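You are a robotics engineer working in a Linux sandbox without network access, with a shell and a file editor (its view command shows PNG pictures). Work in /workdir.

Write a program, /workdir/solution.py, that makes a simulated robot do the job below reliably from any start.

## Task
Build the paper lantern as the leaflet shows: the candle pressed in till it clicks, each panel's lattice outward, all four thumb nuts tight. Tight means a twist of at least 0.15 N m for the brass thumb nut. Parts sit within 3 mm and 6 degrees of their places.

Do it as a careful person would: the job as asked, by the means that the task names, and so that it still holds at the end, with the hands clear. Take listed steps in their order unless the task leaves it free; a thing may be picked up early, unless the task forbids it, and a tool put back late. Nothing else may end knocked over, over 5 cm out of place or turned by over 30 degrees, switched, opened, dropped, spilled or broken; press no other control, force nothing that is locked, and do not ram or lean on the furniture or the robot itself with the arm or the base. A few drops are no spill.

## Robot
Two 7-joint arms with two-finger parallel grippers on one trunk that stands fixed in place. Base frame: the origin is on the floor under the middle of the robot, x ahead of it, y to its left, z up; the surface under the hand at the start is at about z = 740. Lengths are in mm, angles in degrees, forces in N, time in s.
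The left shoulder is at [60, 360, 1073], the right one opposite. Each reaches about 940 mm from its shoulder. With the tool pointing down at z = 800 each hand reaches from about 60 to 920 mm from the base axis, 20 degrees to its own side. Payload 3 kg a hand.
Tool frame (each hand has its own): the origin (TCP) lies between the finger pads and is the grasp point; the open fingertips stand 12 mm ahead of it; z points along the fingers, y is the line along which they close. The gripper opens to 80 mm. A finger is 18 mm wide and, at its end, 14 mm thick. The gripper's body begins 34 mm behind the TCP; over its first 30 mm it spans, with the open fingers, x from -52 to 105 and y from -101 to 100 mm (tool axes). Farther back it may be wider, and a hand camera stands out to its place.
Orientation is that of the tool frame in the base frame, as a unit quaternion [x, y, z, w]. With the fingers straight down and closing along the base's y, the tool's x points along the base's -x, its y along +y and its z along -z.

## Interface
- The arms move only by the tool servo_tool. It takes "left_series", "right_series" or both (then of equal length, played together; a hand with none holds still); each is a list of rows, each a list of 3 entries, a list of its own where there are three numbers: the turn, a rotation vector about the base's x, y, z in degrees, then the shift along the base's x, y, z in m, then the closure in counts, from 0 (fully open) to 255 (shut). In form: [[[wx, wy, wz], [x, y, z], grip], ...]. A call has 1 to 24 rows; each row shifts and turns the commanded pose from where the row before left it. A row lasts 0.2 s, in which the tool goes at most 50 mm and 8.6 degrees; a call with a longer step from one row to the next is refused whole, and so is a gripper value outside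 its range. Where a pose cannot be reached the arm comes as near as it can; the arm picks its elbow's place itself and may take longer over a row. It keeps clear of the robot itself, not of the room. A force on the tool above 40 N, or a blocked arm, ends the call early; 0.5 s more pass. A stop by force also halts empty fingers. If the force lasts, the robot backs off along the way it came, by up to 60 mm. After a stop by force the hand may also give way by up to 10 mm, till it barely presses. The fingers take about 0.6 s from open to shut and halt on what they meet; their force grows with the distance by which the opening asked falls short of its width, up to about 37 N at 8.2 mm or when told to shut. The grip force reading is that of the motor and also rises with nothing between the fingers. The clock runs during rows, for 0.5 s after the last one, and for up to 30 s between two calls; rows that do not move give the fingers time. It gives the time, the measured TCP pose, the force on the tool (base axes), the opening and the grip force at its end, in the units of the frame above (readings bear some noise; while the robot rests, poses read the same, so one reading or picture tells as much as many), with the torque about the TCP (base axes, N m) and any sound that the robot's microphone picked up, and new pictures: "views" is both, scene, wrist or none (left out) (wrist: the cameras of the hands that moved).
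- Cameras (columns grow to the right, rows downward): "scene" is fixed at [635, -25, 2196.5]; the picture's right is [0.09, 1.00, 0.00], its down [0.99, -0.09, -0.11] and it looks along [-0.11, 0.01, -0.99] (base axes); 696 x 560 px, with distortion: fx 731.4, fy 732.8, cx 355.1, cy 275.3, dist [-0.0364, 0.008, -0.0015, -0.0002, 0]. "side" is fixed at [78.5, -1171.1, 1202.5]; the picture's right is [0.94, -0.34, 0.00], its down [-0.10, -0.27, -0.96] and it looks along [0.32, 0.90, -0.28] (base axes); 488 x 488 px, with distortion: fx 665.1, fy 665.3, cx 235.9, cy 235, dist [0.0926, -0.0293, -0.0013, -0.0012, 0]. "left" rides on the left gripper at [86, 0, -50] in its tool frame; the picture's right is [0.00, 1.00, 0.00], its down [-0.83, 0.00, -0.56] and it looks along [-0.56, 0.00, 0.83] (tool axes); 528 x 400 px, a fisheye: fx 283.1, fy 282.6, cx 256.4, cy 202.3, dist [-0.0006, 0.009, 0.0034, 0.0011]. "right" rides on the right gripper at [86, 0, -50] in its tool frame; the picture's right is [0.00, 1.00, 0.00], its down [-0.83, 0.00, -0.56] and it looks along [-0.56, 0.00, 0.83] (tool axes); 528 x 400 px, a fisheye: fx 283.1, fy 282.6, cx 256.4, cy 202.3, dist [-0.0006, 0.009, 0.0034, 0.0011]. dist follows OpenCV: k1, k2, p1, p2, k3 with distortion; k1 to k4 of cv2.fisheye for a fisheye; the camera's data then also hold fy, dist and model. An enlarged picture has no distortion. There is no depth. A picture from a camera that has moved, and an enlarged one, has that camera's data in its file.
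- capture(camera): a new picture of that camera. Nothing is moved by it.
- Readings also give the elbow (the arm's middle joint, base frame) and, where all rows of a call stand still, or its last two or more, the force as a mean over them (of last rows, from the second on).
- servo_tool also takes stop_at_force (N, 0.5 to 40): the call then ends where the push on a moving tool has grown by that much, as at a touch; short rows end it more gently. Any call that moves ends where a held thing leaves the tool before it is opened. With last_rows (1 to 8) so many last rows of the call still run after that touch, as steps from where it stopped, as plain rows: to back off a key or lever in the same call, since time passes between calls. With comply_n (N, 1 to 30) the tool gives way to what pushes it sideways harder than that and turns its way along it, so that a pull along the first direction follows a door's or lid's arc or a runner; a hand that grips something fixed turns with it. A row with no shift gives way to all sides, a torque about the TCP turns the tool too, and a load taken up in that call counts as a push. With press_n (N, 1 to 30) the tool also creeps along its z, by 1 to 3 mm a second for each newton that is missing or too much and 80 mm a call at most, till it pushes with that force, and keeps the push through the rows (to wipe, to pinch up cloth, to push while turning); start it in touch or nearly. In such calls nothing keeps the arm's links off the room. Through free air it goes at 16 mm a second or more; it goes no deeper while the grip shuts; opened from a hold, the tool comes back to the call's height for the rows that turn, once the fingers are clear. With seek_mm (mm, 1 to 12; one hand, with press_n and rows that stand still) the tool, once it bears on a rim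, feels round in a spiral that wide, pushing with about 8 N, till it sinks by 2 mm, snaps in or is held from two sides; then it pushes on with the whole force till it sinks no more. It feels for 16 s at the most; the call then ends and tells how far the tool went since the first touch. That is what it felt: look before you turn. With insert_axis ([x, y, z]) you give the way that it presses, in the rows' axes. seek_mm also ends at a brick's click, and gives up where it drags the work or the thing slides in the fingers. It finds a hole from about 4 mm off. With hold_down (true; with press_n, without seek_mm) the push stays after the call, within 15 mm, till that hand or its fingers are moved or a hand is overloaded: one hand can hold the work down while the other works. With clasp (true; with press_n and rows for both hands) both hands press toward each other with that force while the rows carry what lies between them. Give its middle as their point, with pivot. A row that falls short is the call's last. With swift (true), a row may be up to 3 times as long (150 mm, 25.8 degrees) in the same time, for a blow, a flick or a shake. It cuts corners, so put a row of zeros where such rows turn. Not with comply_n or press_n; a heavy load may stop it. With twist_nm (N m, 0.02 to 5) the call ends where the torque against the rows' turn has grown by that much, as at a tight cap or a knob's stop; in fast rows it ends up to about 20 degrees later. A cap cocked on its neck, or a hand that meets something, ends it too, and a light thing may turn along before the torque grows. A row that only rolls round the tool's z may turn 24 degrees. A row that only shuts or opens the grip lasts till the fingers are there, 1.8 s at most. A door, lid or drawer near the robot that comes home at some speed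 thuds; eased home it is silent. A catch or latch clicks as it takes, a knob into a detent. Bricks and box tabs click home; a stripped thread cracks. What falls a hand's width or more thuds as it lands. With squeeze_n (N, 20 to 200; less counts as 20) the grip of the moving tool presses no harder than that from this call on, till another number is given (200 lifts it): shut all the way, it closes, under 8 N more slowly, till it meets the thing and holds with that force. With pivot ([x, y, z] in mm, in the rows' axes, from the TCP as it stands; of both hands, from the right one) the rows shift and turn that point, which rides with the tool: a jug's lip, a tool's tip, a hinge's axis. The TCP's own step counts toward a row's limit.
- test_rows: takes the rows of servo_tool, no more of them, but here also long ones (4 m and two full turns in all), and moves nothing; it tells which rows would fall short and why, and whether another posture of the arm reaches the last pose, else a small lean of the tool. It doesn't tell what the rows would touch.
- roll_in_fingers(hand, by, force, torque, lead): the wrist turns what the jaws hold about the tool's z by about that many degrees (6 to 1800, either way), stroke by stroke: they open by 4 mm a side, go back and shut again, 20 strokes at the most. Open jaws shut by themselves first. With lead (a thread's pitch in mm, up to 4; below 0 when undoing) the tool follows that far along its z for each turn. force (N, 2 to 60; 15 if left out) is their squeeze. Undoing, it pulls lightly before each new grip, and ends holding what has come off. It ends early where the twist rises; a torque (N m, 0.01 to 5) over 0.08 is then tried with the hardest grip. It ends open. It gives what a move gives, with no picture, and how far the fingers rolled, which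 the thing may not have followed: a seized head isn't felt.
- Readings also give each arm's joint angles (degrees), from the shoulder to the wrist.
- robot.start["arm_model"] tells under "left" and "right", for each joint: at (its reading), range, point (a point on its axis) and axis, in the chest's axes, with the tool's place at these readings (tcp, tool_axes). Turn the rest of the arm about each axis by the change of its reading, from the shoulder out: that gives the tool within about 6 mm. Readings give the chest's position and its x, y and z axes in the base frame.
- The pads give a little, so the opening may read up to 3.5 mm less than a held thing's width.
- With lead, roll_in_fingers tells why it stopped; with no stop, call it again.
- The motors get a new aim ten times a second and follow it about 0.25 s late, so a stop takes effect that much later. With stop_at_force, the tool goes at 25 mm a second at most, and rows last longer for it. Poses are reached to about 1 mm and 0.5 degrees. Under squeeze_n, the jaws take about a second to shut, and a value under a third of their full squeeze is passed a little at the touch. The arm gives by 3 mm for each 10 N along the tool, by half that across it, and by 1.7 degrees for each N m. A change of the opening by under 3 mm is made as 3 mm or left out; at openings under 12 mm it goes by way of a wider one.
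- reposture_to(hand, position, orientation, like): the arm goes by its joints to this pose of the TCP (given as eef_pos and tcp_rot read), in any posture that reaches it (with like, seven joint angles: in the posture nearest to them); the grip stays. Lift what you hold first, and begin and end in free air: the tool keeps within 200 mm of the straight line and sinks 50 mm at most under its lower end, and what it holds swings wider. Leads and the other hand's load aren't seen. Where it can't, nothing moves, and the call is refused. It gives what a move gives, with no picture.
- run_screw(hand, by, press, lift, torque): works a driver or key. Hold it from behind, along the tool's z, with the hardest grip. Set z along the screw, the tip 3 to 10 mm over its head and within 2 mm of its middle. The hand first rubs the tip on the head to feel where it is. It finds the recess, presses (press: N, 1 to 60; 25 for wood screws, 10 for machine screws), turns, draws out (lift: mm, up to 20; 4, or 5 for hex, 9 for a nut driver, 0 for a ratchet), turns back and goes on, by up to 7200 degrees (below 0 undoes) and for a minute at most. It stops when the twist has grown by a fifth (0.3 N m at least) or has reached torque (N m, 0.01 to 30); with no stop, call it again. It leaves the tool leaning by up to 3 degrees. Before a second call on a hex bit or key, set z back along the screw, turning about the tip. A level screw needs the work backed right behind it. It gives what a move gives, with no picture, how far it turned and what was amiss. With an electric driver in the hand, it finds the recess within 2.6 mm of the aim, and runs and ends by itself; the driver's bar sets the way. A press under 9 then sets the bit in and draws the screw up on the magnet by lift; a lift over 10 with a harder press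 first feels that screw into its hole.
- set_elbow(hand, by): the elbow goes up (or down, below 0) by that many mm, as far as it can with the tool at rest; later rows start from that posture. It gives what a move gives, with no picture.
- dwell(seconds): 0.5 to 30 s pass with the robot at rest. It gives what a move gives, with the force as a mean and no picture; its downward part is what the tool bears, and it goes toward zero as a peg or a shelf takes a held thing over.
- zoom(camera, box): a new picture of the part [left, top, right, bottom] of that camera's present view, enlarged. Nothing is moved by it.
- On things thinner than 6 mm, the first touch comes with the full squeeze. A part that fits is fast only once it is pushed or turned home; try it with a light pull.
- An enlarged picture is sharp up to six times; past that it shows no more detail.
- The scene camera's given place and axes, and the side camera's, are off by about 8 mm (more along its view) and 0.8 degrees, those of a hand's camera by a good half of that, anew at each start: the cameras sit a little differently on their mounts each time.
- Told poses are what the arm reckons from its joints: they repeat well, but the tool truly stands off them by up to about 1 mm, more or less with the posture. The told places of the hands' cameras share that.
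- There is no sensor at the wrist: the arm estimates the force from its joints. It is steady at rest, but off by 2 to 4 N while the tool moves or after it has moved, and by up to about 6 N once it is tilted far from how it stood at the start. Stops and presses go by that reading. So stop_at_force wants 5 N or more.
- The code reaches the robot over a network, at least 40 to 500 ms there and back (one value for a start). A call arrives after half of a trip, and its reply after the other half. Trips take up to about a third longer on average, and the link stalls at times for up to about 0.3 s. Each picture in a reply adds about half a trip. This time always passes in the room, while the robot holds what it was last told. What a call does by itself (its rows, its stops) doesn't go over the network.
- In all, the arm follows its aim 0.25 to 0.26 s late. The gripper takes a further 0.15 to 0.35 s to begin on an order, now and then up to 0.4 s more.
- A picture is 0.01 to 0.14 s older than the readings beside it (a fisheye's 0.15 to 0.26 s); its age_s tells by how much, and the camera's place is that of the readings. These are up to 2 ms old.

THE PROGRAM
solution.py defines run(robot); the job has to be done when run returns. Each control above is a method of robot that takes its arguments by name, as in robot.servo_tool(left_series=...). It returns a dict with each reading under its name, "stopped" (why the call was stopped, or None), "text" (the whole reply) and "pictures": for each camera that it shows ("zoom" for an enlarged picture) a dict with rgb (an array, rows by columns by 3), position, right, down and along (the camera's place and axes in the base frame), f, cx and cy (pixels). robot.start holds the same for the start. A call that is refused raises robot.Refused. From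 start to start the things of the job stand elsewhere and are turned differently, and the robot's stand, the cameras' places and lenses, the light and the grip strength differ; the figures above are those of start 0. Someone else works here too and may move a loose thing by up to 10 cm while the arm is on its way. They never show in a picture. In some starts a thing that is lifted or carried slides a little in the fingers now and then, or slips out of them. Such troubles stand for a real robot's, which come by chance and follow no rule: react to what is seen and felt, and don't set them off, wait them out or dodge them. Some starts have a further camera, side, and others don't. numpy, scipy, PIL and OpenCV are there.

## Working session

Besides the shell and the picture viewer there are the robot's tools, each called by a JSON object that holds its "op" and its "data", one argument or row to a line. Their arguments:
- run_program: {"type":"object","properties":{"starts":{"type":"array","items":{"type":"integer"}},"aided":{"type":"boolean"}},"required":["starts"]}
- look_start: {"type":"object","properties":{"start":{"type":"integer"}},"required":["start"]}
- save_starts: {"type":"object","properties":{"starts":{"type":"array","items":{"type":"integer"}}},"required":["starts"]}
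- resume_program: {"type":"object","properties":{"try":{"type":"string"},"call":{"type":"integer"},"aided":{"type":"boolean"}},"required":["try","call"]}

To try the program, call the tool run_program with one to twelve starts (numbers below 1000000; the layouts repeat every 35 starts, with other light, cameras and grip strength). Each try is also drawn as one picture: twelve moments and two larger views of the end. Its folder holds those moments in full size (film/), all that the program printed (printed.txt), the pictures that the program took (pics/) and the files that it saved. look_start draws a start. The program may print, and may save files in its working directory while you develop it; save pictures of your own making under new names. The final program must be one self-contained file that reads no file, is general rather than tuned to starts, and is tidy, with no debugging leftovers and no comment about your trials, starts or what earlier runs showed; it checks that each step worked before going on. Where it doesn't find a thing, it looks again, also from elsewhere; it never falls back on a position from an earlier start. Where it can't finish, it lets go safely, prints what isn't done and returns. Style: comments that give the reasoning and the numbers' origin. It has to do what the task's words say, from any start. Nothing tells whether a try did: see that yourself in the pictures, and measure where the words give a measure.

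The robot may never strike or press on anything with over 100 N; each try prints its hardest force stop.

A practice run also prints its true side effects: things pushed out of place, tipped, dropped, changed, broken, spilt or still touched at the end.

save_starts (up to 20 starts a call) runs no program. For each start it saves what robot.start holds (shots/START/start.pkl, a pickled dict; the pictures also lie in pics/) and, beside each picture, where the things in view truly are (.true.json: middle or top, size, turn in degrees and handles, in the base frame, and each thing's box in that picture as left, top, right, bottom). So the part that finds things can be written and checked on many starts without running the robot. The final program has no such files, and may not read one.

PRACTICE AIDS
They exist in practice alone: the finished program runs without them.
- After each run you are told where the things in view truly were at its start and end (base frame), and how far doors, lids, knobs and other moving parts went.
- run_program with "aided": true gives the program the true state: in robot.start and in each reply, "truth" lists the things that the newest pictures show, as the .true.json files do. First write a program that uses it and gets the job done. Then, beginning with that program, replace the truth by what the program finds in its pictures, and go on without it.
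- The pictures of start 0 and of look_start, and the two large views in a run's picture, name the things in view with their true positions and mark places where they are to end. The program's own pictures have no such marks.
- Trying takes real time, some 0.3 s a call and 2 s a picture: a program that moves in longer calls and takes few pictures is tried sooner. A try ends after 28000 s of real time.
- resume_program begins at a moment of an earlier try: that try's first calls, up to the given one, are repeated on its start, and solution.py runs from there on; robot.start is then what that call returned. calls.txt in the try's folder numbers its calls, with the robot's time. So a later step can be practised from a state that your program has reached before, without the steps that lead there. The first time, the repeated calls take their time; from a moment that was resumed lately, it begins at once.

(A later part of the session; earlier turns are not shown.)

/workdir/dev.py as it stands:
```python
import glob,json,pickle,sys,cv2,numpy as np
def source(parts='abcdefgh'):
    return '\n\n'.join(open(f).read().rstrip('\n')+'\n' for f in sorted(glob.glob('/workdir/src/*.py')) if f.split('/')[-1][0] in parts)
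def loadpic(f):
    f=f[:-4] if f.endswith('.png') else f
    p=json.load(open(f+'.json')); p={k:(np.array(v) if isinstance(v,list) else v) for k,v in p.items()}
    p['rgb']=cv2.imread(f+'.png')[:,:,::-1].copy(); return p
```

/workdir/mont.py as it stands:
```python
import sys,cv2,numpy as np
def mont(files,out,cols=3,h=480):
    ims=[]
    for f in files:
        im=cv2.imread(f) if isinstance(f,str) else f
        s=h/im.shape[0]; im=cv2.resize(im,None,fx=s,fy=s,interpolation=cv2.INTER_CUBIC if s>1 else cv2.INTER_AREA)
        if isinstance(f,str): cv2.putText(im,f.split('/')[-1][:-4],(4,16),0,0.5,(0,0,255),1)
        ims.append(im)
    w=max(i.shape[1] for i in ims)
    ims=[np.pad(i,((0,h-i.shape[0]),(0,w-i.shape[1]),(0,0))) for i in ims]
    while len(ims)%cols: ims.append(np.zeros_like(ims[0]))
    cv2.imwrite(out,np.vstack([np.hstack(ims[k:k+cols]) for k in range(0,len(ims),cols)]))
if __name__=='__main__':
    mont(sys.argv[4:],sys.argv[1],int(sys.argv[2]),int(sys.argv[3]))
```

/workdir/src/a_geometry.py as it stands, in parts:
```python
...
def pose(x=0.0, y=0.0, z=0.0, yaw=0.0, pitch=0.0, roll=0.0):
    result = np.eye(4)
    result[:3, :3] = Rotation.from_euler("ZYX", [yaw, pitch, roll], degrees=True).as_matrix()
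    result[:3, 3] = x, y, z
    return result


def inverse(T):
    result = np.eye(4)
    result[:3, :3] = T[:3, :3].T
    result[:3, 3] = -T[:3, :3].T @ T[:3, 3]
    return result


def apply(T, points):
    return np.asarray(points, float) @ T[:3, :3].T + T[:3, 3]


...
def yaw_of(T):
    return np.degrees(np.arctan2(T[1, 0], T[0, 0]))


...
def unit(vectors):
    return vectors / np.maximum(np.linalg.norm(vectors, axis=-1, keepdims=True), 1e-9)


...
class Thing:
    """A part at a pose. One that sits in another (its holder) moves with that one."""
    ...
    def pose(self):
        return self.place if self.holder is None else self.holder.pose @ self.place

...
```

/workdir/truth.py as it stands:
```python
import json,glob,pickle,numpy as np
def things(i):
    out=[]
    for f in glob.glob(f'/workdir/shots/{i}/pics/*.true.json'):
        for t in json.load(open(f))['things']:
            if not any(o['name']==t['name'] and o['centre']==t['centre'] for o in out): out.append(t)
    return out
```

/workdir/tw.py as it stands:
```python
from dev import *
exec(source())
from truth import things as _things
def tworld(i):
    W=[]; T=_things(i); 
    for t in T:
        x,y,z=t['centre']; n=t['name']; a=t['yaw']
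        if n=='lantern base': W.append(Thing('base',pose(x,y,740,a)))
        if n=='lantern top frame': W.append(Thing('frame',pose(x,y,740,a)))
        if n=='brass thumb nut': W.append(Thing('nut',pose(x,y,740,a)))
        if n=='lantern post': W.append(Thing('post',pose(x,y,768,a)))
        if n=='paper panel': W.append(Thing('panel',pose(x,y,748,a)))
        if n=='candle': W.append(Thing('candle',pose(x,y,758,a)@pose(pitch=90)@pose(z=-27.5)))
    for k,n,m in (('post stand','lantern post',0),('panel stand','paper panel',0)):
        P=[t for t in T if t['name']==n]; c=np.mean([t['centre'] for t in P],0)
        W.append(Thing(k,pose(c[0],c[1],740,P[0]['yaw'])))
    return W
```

```bash
cd /workdir; cat > src/b_camera.py <<'E'
# ---------------------------------------------------------------------------------------------
# Pictures
# ---------------------------------------------------------------------------------------------

# The hand camera on its mount as it is told (columns: right, down, along, place in the tool frame).
MOUNT = np.array([[0, -0.8269, -0.5624, 86.3], [1, 0, 0, 0], [0, -0.5624, 0.8269, -50], [0, 0, 0, 1]])

# Pictures are scaled so that the table has this colour. Each material then has a typical
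# log(R/G), log(G/B) and log(G/table's G); the first two rise in shade. Per material: the three
# means, the slopes of the first two against the third, and the three spreads.
TABLE_COLOUR = np.array([120.0, 145.0, 115.0])
COLOURS = np.array([
    [-0.18, 0.22, -0.10, 0.00, -0.03, 0.030, 0.06, 0.45],   # GREEN
    [0.26, 0.30, -1.10, -0.12, -0.13, 0.085, 0.09, 0.60],   # DARK
    [0.29, 0.48, -0.50, -0.17, -0.25, 0.055, 0.08, 0.45],   # WOOD
    [0.07, 0.32, 0.10, -0.09, -0.17, 0.040, 0.06, 0.40],    # PALE
    [0.42, 1.30, -1.00, -0.10, 0.00, 0.200, 0.42, 0.65],    # BRASS
    [-0.03, 0.10, 0.45, -0.03, -0.20, 0.040, 0.07, 0.30],   # WHITE
    [0.00, 0.10, -2.30, 0.00, 0.00, 0.150, 0.18, 0.65],     # BLACK
], np.float32)


def likelihoods(rgb):
    """How well each colour suits each material; the last entry stands for anything else."""
    red, green, blue = np.moveaxis(np.log(rgb + 4), -1, 0)[..., None]
    shade = green - np.log(np.float32(TABLE_COLOUR[1])) - COLOURS[:, 2]
    misfit = (((red - green - COLOURS[:, 0] - COLOURS[:, 3] * shade) / COLOURS[:, 5]) ** 2
              + ((green - blue - COLOURS[:, 1] - COLOURS[:, 4] * shade) / COLOURS[:, 6]) ** 2
              + (shade / COLOURS[:, 7]) ** 2)
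    density = (1 + misfit / 8) ** -5.5 / COLOURS[:, 5:].prod(1)
    return np.concatenate([density, np.full_like(red, 0.3)], -1)


def told_pose(picture):
    T = np.eye(4)
    T[:3, :3] = Rotation.from_matrix(np.c_[picture["right"], picture["down"], picture["along"]]).as_matrix()
    T[:3, 3] = picture["position"]
    return T


def colour_balance(picture):
    """The gains that give the table its colour, from a wide picture that it fills for the most part."""
    rgb = picture["rgb"][40:280, 100:-100].reshape(-1, 3).astype(float) + 1
    greenish = (rgb[:, 1] > 1.01 * rgb[:, 0]) & (rgb[:, 1] > 1.12 * rgb[:, 2])
    return TABLE_COLOUR / np.median(rgb[greenish] if greenish.mean() > 0.1 else rgb, axis=0)


class Lens:
    """Maps points in the camera's axes to pixels (of the fisheye, or of an enlargement)."""

    def __init__(self, picture):
        self.focal = np.array([picture["f"], picture.get("fy", picture["f"])])
        self.middle = np.array([picture["cx"], picture["cy"]])
        self.size = np.array(picture["rgb"].shape[1::-1])
        self.fisheye = picture["dist"] if picture.get("model") == "fisheye" else None

    def project(self, points):
        radius = np.maximum(np.hypot(points[..., 0], points[..., 1]), 1e-9)
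        angle = np.arctan2(radius, points[..., 2])
        if self.fisheye is None:
            spread = np.tan(np.minimum(angle, 1.5))
        else:
            spread = angle * np.polyval([*self.fisheye[::-1], 1], angle ** 2)
        return self.middle + self.focal * points[..., :2] * (spread / radius)[..., None]


class View:
    """A hand camera's picture with its colour cast taken out, and where the camera was."""

    def __init__(self, picture, mount, balance, screens):
        self.lens = Lens(picture)
        self.tool = told_pose(picture) @ inverse(MOUNT)
        self.camera = self.tool @ mount
        self.rgb = (picture["rgb"] * balance).astype(np.float32)
        self.screens = [Thing("hand", self.tool, solids=screens)]   # the hand hides things too
        self._materials = None

    @property
    def materials(self):
        """For each pixel, the chance that it shows each material."""
        if self._materials is None:
            odds = likelihoods(cv2.GaussianBlur(self.rgb, (0, 0), 0.7))
            self._materials = odds / odds.sum(-1, keepdims=True)
        return self._materials

    def project(self, points):
        return self.lens.project(apply(inverse(self.camera), points))

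    def shows(self, pixels):
        inside = ((pixels >= 1) & (pixels <= self.lens.size - 2)).all(-1)
        if self.lens.fisheye is not None:   # the fisheye's corners are black
            inside &= np.linalg.norm((pixels - self.lens.middle) / self.lens.focal, axis=-1) < 1.05
        return inside

    def colours(self, pixels):
        """Pixels come as rows by columns by 2."""
        grid = pixels.astype(np.float32)
        return cv2.remap(self.rgb, grid[..., 0], grid[..., 1], cv2.INTER_LINEAR, borderMode=cv2.BORDER_REPLICATE)

    def cast(self, points, things):
        origin = self.camera[:3, 3]
        return cast(origin, unit(points - origin), [*things, *self.screens])

    def uncovered(self, things):
        """The pixels that neither the hand nor one of these things takes up."""
        free = np.ones(self.rgb.shape[:2], np.uint8)
        for thing in [*things, *self.screens]:
            for solid in thing.solids:
                points = apply(inverse(self.camera) @ thing.pose, np.r_[solid.corners, solid.edge_points])
                points = points[points[:, 2] > 0.2 * np.linalg.norm(points, axis=1)]
                if len(points) > 2:
                    cv2.fillConvexPoly(free, cv2.convexHull(np.round(self.lens.project(points)).astype(np.int32)), 0)
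        return free > 0

    def look_up(self, points, uncovered):
        """The pixel (row, column) of each point, and whether the picture tells anything there."""
        pixels = self.project(points)
        columns, rows = np.moveaxis(np.clip(np.round(pixels), 0, self.lens.size - 1).astype(int), -1, 0)
        return rows, columns, self.shows(pixels) & uncovered[rows, columns]


def hand_solids(opening):
    """What the camera sees of its own hand. The pads are exact, the rest is a cover."""
    solids = [box(HAND, 60, 210, (-100, -29))]
    for side in (-1, 1):
        inner = side * opening / 2
        solids += [box(HAND, 18.4, (inner, inner + side * 14.5), (-7, 11)),
                   box(HAND, 23, (inner + side * 7, inner + side * 28), (-34, -5))]
    return solids
E
cat > src/c_vision.py <<'E'
# ---------------------------------------------------------------------------------------------
# Finding things by their colours
# ---------------------------------------------------------------------------------------------

CELL = 5.0
GRID = np.stack(np.meshgrid(np.arange(200, 1150, CELL), np.arange(-800, 800, CELL), indexing="ij"), -1)


def grid_at(height):
    return np.concatenate([GRID, np.full((*GRID.shape[:2], 1), height)], -1)


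def material_map(views, things, material, height):
    """For each cell of the table: the views' summed chances of that material at that height,
    and how many views show the cell past the known things."""
    total, count = np.zeros(GRID.shape[:2]), np.zeros(GRID.shape[:2])
    for view in views:
        rows, columns, shown = view.look_up(grid_at(height), view.uncovered(things))
        total += view.materials[rows, columns, material] * shown
        count += shown
    return total, count


def appearance(view, group):
    """Sample points of the group as this view would see it, and of the table right around it:
    their places, materials and weights. Small patches weigh more than their area."""
    origin = view.camera[:3, 3]
    corners = np.concatenate([thing.corners() for thing in group])
    shadow = origin + (corners - origin) * ((origin[2] - TABLE) / np.maximum(origin[2] - corners[:, 2:], 20))
    askew = pose(yaw=yaw_of(group[0].pose) + 17)   # so that no row of samples runs along an edge
    shadow = apply(inverse(askew), shadow)
    low, high = shadow.min(0) - 10, shadow.max(0) + 10
    step = np.sqrt(np.prod((high - low)[:2]) / 900)
    x, y = np.meshgrid(np.arange(low[0], high[0], step), np.arange(low[1], high[1], step))
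    spots = apply(askew, np.c_[x.ravel(), y.ravel(), np.full(x.size, TABLE)])
    rays = unit(spots - origin)
    material, reach = cast(origin, rays, group)
    hit = np.isfinite(reach)
    used = ndimage.binary_dilation(hit.reshape(x.shape), iterations=max(2, int(7 / step))).ravel()
    spots[hit] = origin + rays[hit] * reach[hit, None]
    weights = np.bincount(material[used])[material[used]] ** -0.5
    return spots[used], material[used], weights / weights.sum()


def match(views, masks, group, shifts):
    """How well the group, shifted over the table by each of these, suits the views: 0 to 1."""
    total, seen = 0.05, 0.15   # a place that no view shows scores a third
    for view, uncovered in zip(views, masks):
        points, material, weights = appearance(view, group)
        rows, columns, shown = view.look_up(points + shifts[:, None], uncovered)
        total = total + (view.materials[rows, columns, material] * shown) @ weights
        seen = seen + shown @ weights
    return total / seen


def settle_on(views, masks, group, radius, symmetry):
    """Moves the group to its best match within that radius, in ever finer steps; gives the score."""
    thing = group[0]
    turns = np.arange(0, symmetry, 15.0) if symmetry else [0]
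    for step in (radius / 4, radius / 10, min(radius / 24, 1.5)):
        span = np.arange(-4, 5) * step if step > radius / 5 else np.arange(-2, 3) * step
        shifts = np.array([(x, y, 0) for x in span for y in span])
        middle, start, best = pose(*thing.corners().mean(0)), thing.pose, (-1, None)
        for turn in turns:
            thing.pose = middle @ pose(yaw=turn) @ inverse(middle) @ start
            scores = match(views, masks, group, shifts)
            if scores.max() > best[0]:
                best = scores.max(), pose(*shifts[scores.argmax()]) @ thing.pose
        thing.pose = best[1]
        if symmetry:
            turns = np.arange(-2, 3) * (turns[1] - turns[0]) / 3
    return best[0]


# Per kind: the material that gives it away and that material's height over the table, the size
# of the patch, and the turn after which the thing looks the same (0: any).
CLUES = {
    "post stand": (PALE, 28, 100, 90), "panel stand": (PALE, 26, 130, 180), "base": (DARK, 30, 130, 90),
    "frame": (DARK, 14, 150, 90), "candle": (WHITE, 25, 35, 180), "nut": (BRASS, 13, 20, 0),
    "post": (WOOD, 15, 50, 180), "panel": (WHITE, 4, 100, 180),
}


def search(views, group, others, around=None, radius=np.inf):
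    """Moves the group to where it suits the views best, anywhere or near a place; gives the score."""
    thing = group[0]
    material, height, size, symmetry = CLUES[thing.kind]
    total, count = material_map(views, others, material, TABLE + height)
    green, green_count = material_map(views, others, GREEN, TABLE)
    # A likely place has much of the material, and table around it.
    promise = ndimage.uniform_filter(total / (count + 0.1), int(size / CELL))
    promise *= ndimage.uniform_filter(green / (green_count + 0.1), int(2 * size / CELL))
    if around is not None:
        promise[np.linalg.norm(GRID - around[:2, 3], axis=-1) > radius] = 0
    masks = [view.uncovered(others) for view in views]
    start, best = thing.pose, (0.0, thing.pose)
    middle = thing.corners().mean(0)
    for _ in range(6):
        if promise.max() < 0.02 or best[0] > 0.85:
            break
        spot = GRID[np.unravel_index(promise.argmax(), promise.shape)]
        promise[np.linalg.norm(GRID - spot, axis=-1) < 0.6 * size] = 0
        thing.pose = pose(*(spot - middle[:2])) @ start
        score = settle_on(views, masks, group, 0.45 * size, symmetry)
        if score > best[0]:
            best = score, thing.pose
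    thing.pose = best[1]
    return best[0]


# ---------------------------------------------------------------------------------------------
# Measuring things by their edges
# ---------------------------------------------------------------------------------------------

PROFILE = np.arange(-15, 16)


def find_edges(view, points, tangents, things, span):
    """For the model's edge points that this view shows between two materials: their indices,
    their directions across the edge in the picture, pixels per mm, and where the picture has
    such an edge within span mm (with a weight, 0 where it has none)."""
    origin = view.camera[:3, 3]
    index = np.flatnonzero(view.shows(view.project(points)))
    across = np.cross(tangents[index], unit(points[index] - origin))
    slanted = np.linalg.norm(across, axis=1) > 0.15
    index, across = index[slanted], unit(across[slanted])
    first, first_reach = view.cast(points[index] - 0.04 * across, things)
    second, second_reach = view.cast(points[index] + 0.04 * across, things)
    nearest = np.minimum(first_reach, second_reach) - np.linalg.norm(points[index] - origin, axis=1)
    usable = (first != second) & (first != HAND) & (second != HAND) & (np.abs(nearest) < 1.0)
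    index, across, first, second = index[usable], across[usable], first[usable], second[usable]
    if not len(index):
        return None
    pixels = view.project(points[index])
    along = unit(view.project(points[index] + 0.5 * tangents[index]) - pixels)
    normal = view.project(points[index] + across) - pixels
    normal -= along * (normal * along).sum(1, keepdims=True)
    scale = np.linalg.norm(normal, axis=1)
    normal = unit(normal)
    step = np.maximum(span * scale / 12, 0.8)
    line = pixels[:, None] + normal[:, None] * (step[:, None] * PROFILE)[..., None]
    colours = np.mean([view.colours(line + k * along[:, None]) for k in (-2, -1, 0, 1, 2)], axis=0)
    # An edge is a peak of the colour's change, with the first material before it and the second after.
    change = np.linalg.norm(colours[:, 2:] - colours[:, :-2], axis=2)
    odds = np.log(likelihoods(colours) + 0.3)
    rows = np.arange(len(index))
    verdict = odds[rows, :, first] - odds[rows, :, second]
    plausible = np.clip((verdict[:, :-6] - verdict[:, 6:]) / 3 - 0.2, 0, 1)
    before, peak, after = change[:, 1:-3], change[:, 2:-2], change[:, 3:-1]
    offsets = step[:, None] * PROFILE[3:-3]
    nearness = np.exp(-0.5 * (offsets / np.maximum(0.7 * span * scale, 1.5)[:, None]) ** 2)
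    merit = np.sqrt(peak) * plausible * nearness * (peak >= before) * (peak > after) * (peak > 5)
    merit *= view.shows(line[:, :-6]) & view.shows(line[:, 6:])
    best = merit.argmax(1)
    before, peak, after = before[rows, best], peak[rows, best], after[rows, best]
    found = offsets[rows, best] + step * 0.5 * (after - before) / np.maximum(2 * peak - before - after, 1e-3)
    weight = (merit[rows, best] > 0.3) * plausible[rows, best] * np.minimum(peak / 20, 1)
    return index, normal, scale, pixels + normal * (found * (weight > 0))[:, None], weight


def fit(views, thing, things, freedom, span=4.0, about=None, parts=None, only=None):
    """Moves the thing till its edges lie on those in the views, and gives the share that do.

    freedom: how far it may be off along and about the axes of `about` (its own pose if left out).
    things: all that may hide it or lie behind it. parts: the things whose edges count, if not its
    own alone. only: picks edge points by their place in the thing's frame.
    """
    start = thing.pose
    about = start if about is None else about
    solids = [(inverse(start) @ part.pose, solid) for part in parts or [thing] for solid in part.solids]
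    points = np.concatenate([apply(T, solid.edge_points) for T, solid in solids])
    tangents = np.concatenate([solid.edge_tangents @ T[:3, :3].T for T, solid in solids])
    if only is not None:
        points, tangents = points[only(points)], tangents[only(points)]
    things = [thing] + [other for other in things if other is not thing]
    freedom = np.asarray(freedom, float)
    basis = np.diag(freedom)[freedom > 0]
    change = np.zeros(len(basis))

    def moved(amounts):
        x, y, z, roll, pitch, yaw = amounts @ basis
        return about @ pose(x, y, z, yaw, pitch, roll) @ inverse(about) @ start

    def misses(amounts):
        places = apply(moved(amounts), points)
        return np.concatenate([((view.project(places[index]) - target) * normal).sum(1) / scale
                               for view, (index, normal, scale, target, _) in seen])

    for span in np.geomspace(span, 0.5, max(2, int(np.log2(span) + 3))):
        T = thing.pose
        seen = [(view, find_edges(view, apply(T, points), tangents @ T[:3, :3].T, things, span)) for view in views]
        seen = [(view, edges) for view, edges in seen if edges is not None]
        if not seen:
            return 0.0
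        weight = np.concatenate([edges[4] for _, edges in seen])
        noise = np.hypot(0.1, 0.4 / np.concatenate([edges[2] for _, edges in seen]))
        for _ in range(5):
            miss = misses(change)
            slope = np.stack([(misses(change + 0.01 * e) - miss) / 0.01 for e in np.eye(len(basis))], 1)
            # Neighbouring samples err alike, so all together count as no more than 40.
            trust = weight / noise ** 2 / (1 + (miss / np.hypot(1.5 * noise, span / 4)) ** 2) ** 2
            trust *= min(1.0, 40 / len(miss))
            change -= np.linalg.solve(slope.T @ (trust[:, None] * slope) + np.eye(len(basis)),
                                      slope.T @ (trust * miss) + change)
        thing.pose = moved(change)
    return np.mean((weight > 0) & (np.abs(misses(change)) < 0.3 + 2.5 * noise))
E
cat >> tw.py <<'E'
def draw(view,things,scale=1):
    im=np.clip(view.rgb,0,255).astype(np.uint8)[:,:,::-1].copy()
    if scale!=1: im=cv2.resize(im,None,fx=scale,fy=scale,interpolation=cv2.INTER_CUBIC)
    for t in things:
        T=t.pose; P=apply(T,np.concatenate([s.edge_points for s in t.solids])); G=np.concatenate([s.edge_tangents for s in t.solids])@T[:3,:3].T
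        e=find_edges(view,P,G,things,0.8)
        if e is None: continue
        uv=(view.project(P[e[0]])+.5)*scale-.5
        for (u,v),w in zip(uv,e[4]): cv2.circle(im,(int(round(u)),int(round(v))),0 if scale*view.lens.focal[0]<700 else 1,(255,255,0) if w>0 else (255,0,255),-1)
    return im
def mkgroup(kind):
    t=Thing(kind,pose(600,0,740)); g=[t]
    if kind=='post stand': g+=[Thing('post',pose(30*i,30*j,28),t) for i,j in CORNERS]
    if kind=='panel stand': g+=[Thing('panel',pose(0,y,8),t) for y in(-60,-20,20,60)]
    if kind=='candle': t.pose=pose(600,0,758,pitch=90)
    return g
E
cat > t_survey.py <<'E'
from tw import *
import time
from mont import mont
out=[]
for i in (8,16,20,27,34,6):
    pics=[loadpic(f) for f in sorted(glob.glob(f'runs/009_start{i}/pics/0*t.png')) if '/000' not in f]
    views=[View(p,MOUNT,colour_balance(p),hand_solids(80)) for p in pics]
    W=[]; TW=tworld(i); s=''
    for kind in ['post stand','panel stand','base','frame','candle']+['nut']*5:
        t0=time.time(); g=mkgroup(kind)
        if kind=='panel stand':
            g[0].pose=pose(600,0,740,-90)
            for q in g[1:]: q.solids=[box(WHITE,109,4.5,(0,129))] if 0 else q.solids
        sc=search(views,g,W); W+=g
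        c=g[0].corners().mean(0); tt=min([t for t in TW if t.kind==kind],key=lambda t:np.linalg.norm(t.corners().mean(0)-c))
        sym=CLUES[kind][3] or 1
        s+=f'{kind} {sc:.2f} {(c-tt.corners().mean(0))[:2].round().astype(int)} {(yaw_of(g[0].pose@(pose(pitch=-90) if kind=="candle" else np.eye(4)))-yaw_of(tt.pose@(pose(pitch=-90) if kind=="candle" else np.eye(4)))+sym/2)%sym-sym/2:.0f} {time.time()-t0:.1f}s | '
    print(i,s)
E
python3 t_survey.py
```

```text
8 post stand 0.57 [-3  2] -0 2.1s | panel stand 0.56 [ -7 -15] 1 3.8s | base 0.67 [-3  7] 1 2.3s | frame 0.62 [ -5 -16] -3 1.9s | candle 0.73 [326 247] -72 2.3s | nut 0.62 [-1  0] 0 0.4s | nut 0.59 [1 1] 0 0.4s | nut 0.58 [3 5] 0 0.3s | nut 0.58 [-2  6] 0 0.3s | nut 0.57 [-3  5] 0 0.3s | 
16 post stand 0.64 [-2 -8] 1 2.2s | panel stand 0.56 [ -3 -10] 3 3.5s | base 0.60 [ 0 -9] -1 2.0s | frame 0.68 [-4 -8] -4 1.9s | candle 0.72 [227 254] 2 2.4s | nut 0.54 [-18  19] 0 0.4s | nut 0.43 [292 662] 0 0.4s | nut 0.60 [ -2 -11] 0 0.4s | nut 0.61 [ -3 -11] 0 0.4s | nut 0.44 [159 651] 0 0.4s | 
20 post stand 0.74 [ 7 -6] -2 1.9s | panel stand 0.63 [ 4 -4] -3 3.0s | base 0.81 [ 5 -5] -1 1.8s | frame 0.79 [5 1] -1 2.0s | candle 0.71 [ 4 -1] 0 2.6s | nut 0.70 [ 7 -6] 0 0.4s | nut 0.66 [ 4 -8] 0 0.4s | nut 0.65 [10 -6] 0 0.4s | nut 0.65 [ 11 -12] 0 0.4s | nut 0.37 [  46 -365] 0 0.4s | 
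27 post stand 0.65 [-8  2] 1 2.2s | panel stand 0.57 [-2  2] 0 3.5s | base 0.61 [-8  4] 1 2.2s | frame 0.68 [-2  6] -0 1.9s | candle 0.66 [-11   2] 1 2.4s | nut 0.66 [-9  1] 0 0.3s | nut 0.65 [-10   3] 0 0.4s | nut 0.63 [-10   3] 0 0.4s | nut 0.63 [-10   4] 0 0.4s | nut 0.38 [333 722] 0 0.3s | 
34 post stand 0.70 [-5 -6] -1 2.3s | panel stand 0.55 [-8 -3] 0 3.7s | base 0.75 [-9 -2] 1 2.1s | frame 0.71 [-5  1] 1 2.0s | candle 0.72 [-14  -3] 2 2.8s | nut 0.69 [-7 -5] 0 0.3s | nut 0.69 [-6 -6] 0 0.4s | nut 0.68 [-7 -3] 0 0.4s | nut 0.66 [-6 -3] 0 0.4s | nut 0.80 [-6 -8] 0 0.4s | 
6 post stand 0.60 [-4 -5] 0 2.3s | panel stand 0.57 [ 2 -6] 1 3.7s | base 0.75 [ 2 -1] -1 2.2s | frame 0.67 [-1 -7] -1 2.1s | candle 0.66 [-388 -339] -83 2.7s | nut 0.66 [ 1 -4] -0 0.4s | nut 0.66 [ 1 -4] 0 0.4s | nut 0.64 [ 1 -3] 0 0.4s | nut 0.64 [ 0 -5] 0 0.4s | nut 0.43 [262 932] 0 0.4s | 
```

```bash
cd /workdir && ls -la . src runs view | head -120
```

```text
.:
total 68
drwxr-xr-x  8 agent agent 4096 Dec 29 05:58 .
drwxr-xr-x 22 root  root  4096 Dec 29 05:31 ..
-rw-r--r--  1 agent agent 1282 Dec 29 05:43 cam.py
-rw-r--r--  1 agent agent  434 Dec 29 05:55 dev.py
-rw-r--r--  1 agent agent 1905 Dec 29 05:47 lib0.py
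-rw-r--r--  1 agent agent  730 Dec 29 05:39 mont.py
drwxr-xr-x  2 agent agent 4096 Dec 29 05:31 pics
drwxr-xr-x 15 agent agent 4096 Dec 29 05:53 runs
drwxr-xr-x 42 agent agent 4096 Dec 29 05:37 shots
-rw-r--r--  1 agent agent 2650 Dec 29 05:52 solution.py
drwxr-xr-x  2 agent agent 4096 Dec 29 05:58 src
drwxr-xr-x  3 agent agent 4096 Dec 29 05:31 start0
-rw-r--r--  1 agent agent 1044 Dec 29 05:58 t_survey.py
-rw-r--r--  1 agent agent  290 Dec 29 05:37 truth.py
-rw-r--r--  1 agent agent 1811 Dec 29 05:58 tw.py
drwxr-xr-x  2 agent agent 4096 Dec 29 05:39 view

runs:
total 60
drwxr-xr-x 15 agent agent 4096 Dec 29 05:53 .
drwxr-xr-x  8 agent agent 4096 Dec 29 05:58 ..
drwxr-xr-x  3 agent agent 4096 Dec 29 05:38 003_start5
drwxr-xr-x  4 agent agent 4096 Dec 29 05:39 004_start5
drwxr-xr-x  4 agent agent 4096 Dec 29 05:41 005_start0
drwxr-xr-x  4 agent agent 4096 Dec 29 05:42 006_start0
drwxr-xr-x  4 agent agent 4096 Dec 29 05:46 007_start5
drwxr-xr-x  4 agent agent 4096 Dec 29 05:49 008_start0
drwxr-xr-x  4 agent agent 4096 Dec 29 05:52 009_start16
drwxr-xr-x  4 agent agent 4096 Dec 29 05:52 009_start20
drwxr-xr-x  4 agent agent 4096 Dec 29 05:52 009_start27
drwxr-xr-x  4 agent agent 4096 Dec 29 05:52 009_start34
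drwxr-xr-x  4 agent agent 4096 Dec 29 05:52 009_start6
drwxr-xr-x  4 agent agent 4096 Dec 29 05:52 009_start8
drwxr-xr-x  4 agent agent 4096 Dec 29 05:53 010_start6

src:
total 36
drwxr-xr-x 2 agent agent  4096 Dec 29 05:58 .
drwxr-xr-x 8 agent agent  4096 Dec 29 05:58 ..
-rw-r--r-- 1 agent agent  7565 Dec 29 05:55 a_geometry.py
-rw-r--r-- 1 agent agent  6268 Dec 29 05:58 b_camera.py
-rw-r--r-- 1 agent agent 11164 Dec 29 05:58 c_vision.py

view:
total 23468
drwxr-xr-x 2 agent agent    4096 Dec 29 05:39 .
drwxr-xr-x 8 agent agent    4096 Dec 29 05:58 ..
-rw-r--r-- 1 agent agent   95111 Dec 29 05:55 a.png
-rw-r--r-- 1 agent agent 3116718 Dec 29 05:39 b.png
-rw-r--r-- 1 agent agent 3372765 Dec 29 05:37 scene_0.png
-rw-r--r-- 1 agent agent 3493337 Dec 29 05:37 scene_12.png
-rw-r--r-- 1 agent agent 3554044 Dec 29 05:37 scene_18.png
-rw-r--r-- 1 agent agent 3489689 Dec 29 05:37 scene_24.png
-rw-r--r-- 1 agent agent 3283326 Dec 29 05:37 scene_30.png
-rw-r--r-- 1 agent agent 3607184 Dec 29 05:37 scene_6.png
```

```bash
cd /workdir && cat src/a_geometry.py src/b_camera.py
```

```text
"""Builds the paper lantern: candle, four posts, four panels, top frame, four thumb nuts.

The program keeps a model of every part (a few convex solids each). The hand cameras find the
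parts by matching that model to their pictures, first coarsely by colour, then by edges. The same
model serves to choose grips that the arm can reach and that keep the hand off everything else.
Lengths are in mm, angles in degrees, forces in N; a pose is a 4 x 4 matrix.
"""
import cv2
import numpy as np
from scipy import ndimage
from scipy.spatial.transform import Rotation

# ---------------------------------------------------------------------------------------------
# Poses
# ---------------------------------------------------------------------------------------------


def pose(x=0.0, y=0.0, z=0.0, yaw=0.0, pitch=0.0, roll=0.0):
    result = np.eye(4)
    result[:3, :3] = Rotation.from_euler("ZYX", [yaw, pitch, roll], degrees=True).as_matrix()
    result[:3, 3] = x, y, z
    return result


def inverse(T):
    result = np.eye(4)
    result[:3, :3] = T[:3, :3].T
    result[:3, 3] = -T[:3, :3].T @ T[:3, 3]
    return result


def apply(T, points):
    return np.asarray(points, float) @ T[:3, :3].T + T[:3, 3]


def raised(T, height):
    return pose(z=height) @ T


def yaw_of(T):
    return np.degrees(np.arctan2(T[1, 0], T[0, 0]))


def tilt_of(T):
    return np.degrees(np.arccos(np.clip(T[2, 2], -1, 1)))


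def turn_between(start, end):
    """The rotation vector (degrees, base axes) that turns one pose into the other."""
    return Rotation.from_matrix(end[:3, :3] @ start[:3, :3].T).as_rotvec(degrees=True)


def distance(a, b):
    """Between two poses, as seen from above."""
    return np.linalg.norm(a[:2, 3] - b[:2, 3])


def unit(vectors):
    return vectors / np.maximum(np.linalg.norm(vectors, axis=-1, keepdims=True), 1e-9)


def tool(x, y, z, yaw=0.0, lean=0.0):
    """The tool pointing down. At yaw 0 its camera is on the robot's side; a positive lean points
    the fingers away from the camera's side, which lowers the camera."""
    return pose(x, y, z, yaw) @ pose(pitch=180 - lean)


# ---------------------------------------------------------------------------------------------
# The parts, as measured in enlarged pictures
# ---------------------------------------------------------------------------------------------

TABLE = 740.0
GREEN, DARK, WOOD, PALE, BRASS, WHITE, BLACK, HAND = range(8)


class Solid:
    """An upright convex prism of one material."""

    def __init__(self, material, outline, bottom, top):
        self.material = material
        outline = np.asarray(outline, float)
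        count = len(outline)
        low = np.c_[outline, np.full(count, bottom)]
        high = np.c_[outline, np.full(count, top)]
        sides = np.roll(low, -1, axis=0) - low
        self.corners = np.r_[low, high]
        self.normals = np.r_[unit(np.cross(sides, [0, 0, 1])), [[0, 0, -1], [0, 0, 1]]]
        self.offsets = np.r_[(self.normals[:count] * low).sum(1), -bottom, top]
        edges = zip(np.r_[low, high, low], np.r_[low + sides, high + sides, high])
        points, tangents = [], []
        for a, b in edges:
            length = np.linalg.norm(b - a)
            samples = int(np.clip(length / 2.5, 1, 30))
            if length > 1.4:
                points.append(a + np.outer((np.arange(samples) + 0.5) / samples, b - a))
                tangents.append(np.tile((b - a) / length, (samples, 1)))
        self.edge_points = np.concatenate(points) if points else np.empty((0, 3))
        self.edge_tangents = np.concatenate(tangents) if points else np.empty((0, 3))


def box(material, x, y, z):
    """Each of x, y, z is a range, or a width around zero."""
    (x0, x1), (y0, y1), (z0, z1) = [(-r / 2, r / 2) if np.isscalar(r) else sorted(r) for r in (x, y, z)]
    return Solid(material, [(x0, y0), (x1, y0), (x1, y1), (x0, y1)], z0, z1)


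def drum(material, diameter, z, x=0.0, y=0.0):
    count = int(np.clip(diameter * 1.5, 10, 32))
    angles = np.arange(count) * 2 * np.pi / count
    radius = diameter / (1 + np.cos(np.pi / count))
    return Solid(material, np.c_[x + radius * np.cos(angles), y + radius * np.sin(angles)], *z)


PITCH = 60.0          # the posts stand this far from the lantern's middle, both ways
BASE_TOP = 30.0
CUP_RIM = 41.0
CANDLE_LENGTH = 50.0
POST_LENGTH = 130.0   # from the shoulder to the top of the wood
TENON = 18.0
STUD_TOP = 152.0      # over the post's shoulder
PANEL_HEIGHT = 129.0
FRAME_THICKNESS = 14.0
NUT_HEIGHT = 17.0
CORNERS = [(-1, -1), (1, -1), (1, 1), (-1, 1)]

# A part's origin is the middle of the face that it stands on; a post's is at its shoulder.
# A post's grooves face its +x and +y, a panel's lattice its -y, a candle's wick its +z.
SHAPES = {
    "base": [box(DARK, 150, 150, (0, BASE_TOP)), drum(BRASS, 44.5, (BASE_TOP, CUP_RIM))]
    + [box(BLACK, (53.5 * i, 66.5 * i), (53.5 * j, 66.5 * j), (29.9, 30.01)) for i, j in CORNERS],
    "candle": [drum(WHITE, 36, (0, CANDLE_LENGTH))],
    "post": [box(WOOD, 20, 20, (0, POST_LENGTH)), box(WOOD, 12, 12, (3 - TENON, 0)),
             drum(BRASS, 6, (POST_LENGTH, STUD_TOP))],
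    "panel": [box(DARK, 109, (-2.25, 1.25), (0, PANEL_HEIGHT)), box(WHITE, 109, (1.25, 2.25), (0, PANEL_HEIGHT))],
    "frame": [box(DARK, 150, (49 * i, 75 * i), (0, FRAME_THICKNESS)) for i in (-1, 1)]
    + [box(DARK, (49 * i, 75 * i), 98, (0, FRAME_THICKNESS)) for i in (-1, 1)]
    + [drum(BLACK, 8, (13.9, 14.01), PITCH * i, PITCH * j) for i, j in CORNERS],
    "nut": [drum(BRASS, 24, (4, NUT_HEIGHT - 1)), drum(BRASS, 21, (NUT_HEIGHT - 1, NUT_HEIGHT)),
            drum(BRASS, 16, (0, 4))],
    "post stand": [box(PALE, 110, 110, (0, 28))],
    "panel stand": [box(PALE, 135, 160, (0, 26))],
}


class Thing:
    """A part at a pose. One that sits in another (its holder) moves with that one."""

    def __init__(self, kind, place, holder=None, solids=None):
        self.kind, self.place, self.holder = kind, place, holder
        self.solids = SHAPES[kind] if solids is None else solids

    @property
    def pose(self):
        return self.place if self.holder is None else self.holder.pose @ self.place

    @pose.setter
    def pose(self, T):
        self.place = T if self.holder is None else inverse(self.holder.pose) @ T

    def hand_to(self, holder):
        T = self.pose
        self.holder = holder
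        self.pose = T

    def corners(self):
        return apply(self.pose, np.concatenate([solid.corners for solid in self.solids]))


def cast(origin, directions, things):
    """The material that each ray meets first (the table if nothing else), and how far off."""
    reach = np.full(len(directions), np.inf)
    material = np.full(len(directions), GREEN)
    for thing in things:
        back = inverse(thing.pose)
        start, rays = apply(back, origin), directions @ back[:3, :3].T
        for solid in thing.solids:
            middle = solid.corners.mean(0) - start
            radius = np.linalg.norm(solid.corners - start - middle, axis=1).max()
            near = np.flatnonzero(middle @ middle - (rays @ middle) ** 2 < radius ** 2)
            slope = rays[near] @ solid.normals.T
            steps = (solid.offsets - solid.normals @ start) / np.where(np.abs(slope) < 1e-9, 1e-9, slope)
            enter = np.where(slope < 0, steps, -np.inf).max(1)
            leave = np.where(slope >= 0, steps, np.inf).min(1)
            hit = (enter < leave) & (enter > 0) & (enter < reach[near])
            reach[near[hit]], material[near[hit]] = enter[hit], solid.material
    return material, reach
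# ---------------------------------------------------------------------------------------------
# Pictures
# ---------------------------------------------------------------------------------------------

# The hand camera on its mount as it is told (columns: right, down, along, place in the tool frame).
MOUNT = np.array([[0, -0.8269, -0.5624, 86.3], [1, 0, 0, 0], [0, -0.5624, 0.8269, -50], [0, 0, 0, 1]])

# Pictures are scaled so that the table has this colour. Each material then has a typical
# log(R/G), log(G/B) and log(G/table's G); the first two rise in shade. Per material: the three
# means, the slopes of the first two against the third, and the three spreads.
TABLE_COLOUR = np.array([120.0, 145.0, 115.0])
COLOURS = np.array([
    [-0.18, 0.22, -0.10, 0.00, -0.03, 0.030, 0.06, 0.45],   # GREEN
    [0.26, 0.30, -1.10, -0.12, -0.13, 0.085, 0.09, 0.60],   # DARK
    [0.29, 0.48, -0.50, -0.17, -0.25, 0.055, 0.08, 0.45],   # WOOD
    [0.07, 0.32, 0.10, -0.09, -0.17, 0.040, 0.06, 0.40],    # PALE
    [0.42, 1.30, -1.00, -0.10, 0.00, 0.200, 0.42, 0.65],    # BRASS
    [-0.03, 0.10, 0.45, -0.03, -0.20, 0.040, 0.07, 0.30],   # WHITE
    [0.00, 0.10, -2.30, 0.00, 0.00, 0.150, 0.18, 0.65],     # BLACK
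], np.float32)


def likelihoods(rgb):
    """How well each colour suits each material; the last entry stands for anything else."""
    red, green, blue = np.moveaxis(np.log(rgb + 4), -1, 0)[..., None]
    shade = green - np.log(np.float32(TABLE_COLOUR[1])) - COLOURS[:, 2]
    misfit = (((red - green - COLOURS[:, 0] - COLOURS[:, 3] * shade) / COLOURS[:, 5]) ** 2
              + ((green - blue - COLOURS[:, 1] - COLOURS[:, 4] * shade) / COLOURS[:, 6]) ** 2
              + (shade / COLOURS[:, 7]) ** 2)
    density = (1 + misfit / 8) ** -5.5 / COLOURS[:, 5:].prod(1)
    return np.concatenate([density, np.full_like(red, 0.3)], -1)


def told_pose(picture):
    T = np.eye(4)
    T[:3, :3] = Rotation.from_matrix(np.c_[picture["right"], picture["down"], picture["along"]]).as_matrix()
    T[:3, 3] = picture["position"]
    return T


def colour_balance(picture):
    """The gains that give the table its colour, from a wide picture that it fills for the most part."""
    rgb = picture["rgb"][40:280, 100:-100].reshape(-1, 3).astype(float) + 1
    greenish = (rgb[:, 1] > 1.01 * rgb[:, 0]) & (rgb[:, 1] > 1.12 * rgb[:, 2])
    return TABLE_COLOUR / np.median(rgb[greenish] if greenish.mean() > 0.1 else rgb, axis=0)


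class Lens:
    """Maps points in the camera's axes to pixels (of the fisheye, or of an enlargement)."""

    def __init__(self, picture):
        self.focal = np.array([picture["f"], picture.get("fy", picture["f"])])
        self.middle = np.array([picture["cx"], picture["cy"]])
        self.size = np.array(picture["rgb"].shape[1::-1])
        self.fisheye = picture["dist"] if picture.get("model") == "fisheye" else None

    def project(self, points):
        radius = np.maximum(np.hypot(points[..., 0], points[..., 1]), 1e-9)
        angle = np.arctan2(radius, points[..., 2])
        if self.fisheye is None:
            spread = np.tan(np.minimum(angle, 1.5))
        else:
            spread = angle * np.polyval([*self.fisheye[::-1], 1], angle ** 2)
        return self.middle + self.focal * points[..., :2] * (spread / radius)[..., None]


class View:
    """A hand camera's picture with its colour cast taken out, and where the camera was."""

    def __init__(self, picture, mount, balance, screens):
        self.lens = Lens(picture)
        self.tool = told_pose(picture) @ inverse(MOUNT)
        self.camera = self.tool @ mount
        self.rgb = (picture["rgb"] * balance).astype(np.float32)
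        self.screens = [Thing("hand", self.tool, solids=screens)]   # the hand hides things too
        self._materials = None

    @property
    def materials(self):
        """For each pixel, the chance that it shows each material."""
        if self._materials is None:
            odds = likelihoods(cv2.GaussianBlur(self.rgb, (0, 0), 0.7))
            self._materials = odds / odds.sum(-1, keepdims=True)
        return self._materials

    def project(self, points):
        return self.lens.project(apply(inverse(self.camera), points))

    def shows(self, pixels):
        inside = ((pixels >= 1) & (pixels <= self.lens.size - 2)).all(-1)
        if self.lens.fisheye is not None:   # the fisheye's corners are black
            inside &= np.linalg.norm((pixels - self.lens.middle) / self.lens.focal, axis=-1) < 1.05
        return inside

    def colours(self, pixels):
        """Pixels come as rows by columns by 2."""
        grid = pixels.astype(np.float32)
        return cv2.remap(self.rgb, grid[..., 0], grid[..., 1], cv2.INTER_LINEAR, borderMode=cv2.BORDER_REPLICATE)

    def cast(self, points, things):
        origin = self.camera[:3, 3]
        return cast(origin, unit(points - origin), [*things, *self.screens])

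    def uncovered(self, things):
        """The pixels that neither the hand nor one of these things takes up."""
        free = np.ones(self.rgb.shape[:2], np.uint8)
        for thing in [*things, *self.screens]:
            for solid in thing.solids:
                points = apply(inverse(self.camera) @ thing.pose, np.r_[solid.corners, solid.edge_points])
                points = points[points[:, 2] > 0.2 * np.linalg.norm(points, axis=1)]
                if len(points) > 2:
                    cv2.fillConvexPoly(free, cv2.convexHull(np.round(self.lens.project(points)).astype(np.int32)), 0)
        return free > 0

    def look_up(self, points, uncovered):
        """The pixel (row, column) of each point, and whether the picture tells anything there."""
        pixels = self.project(points)
        columns, rows = np.moveaxis(np.clip(np.round(pixels), 0, self.lens.size - 1).astype(int), -1, 0)
        return rows, columns, self.shows(pixels) & uncovered[rows, columns]


def hand_solids(opening):
    """What the camera sees of its own hand. The pads are exact, the rest is a cover."""
    solids = [box(HAND, 60, 210, (-100, -29))]
    for side in (-1, 1):
        inner = side * opening / 2
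        solids += [box(HAND, 18.4, (inner, inner + side * 14.5), (-7, 11)),
                   box(HAND, 23, (inner + side * 7, inner + side * 28), (-34, -5))]
    return solids
```

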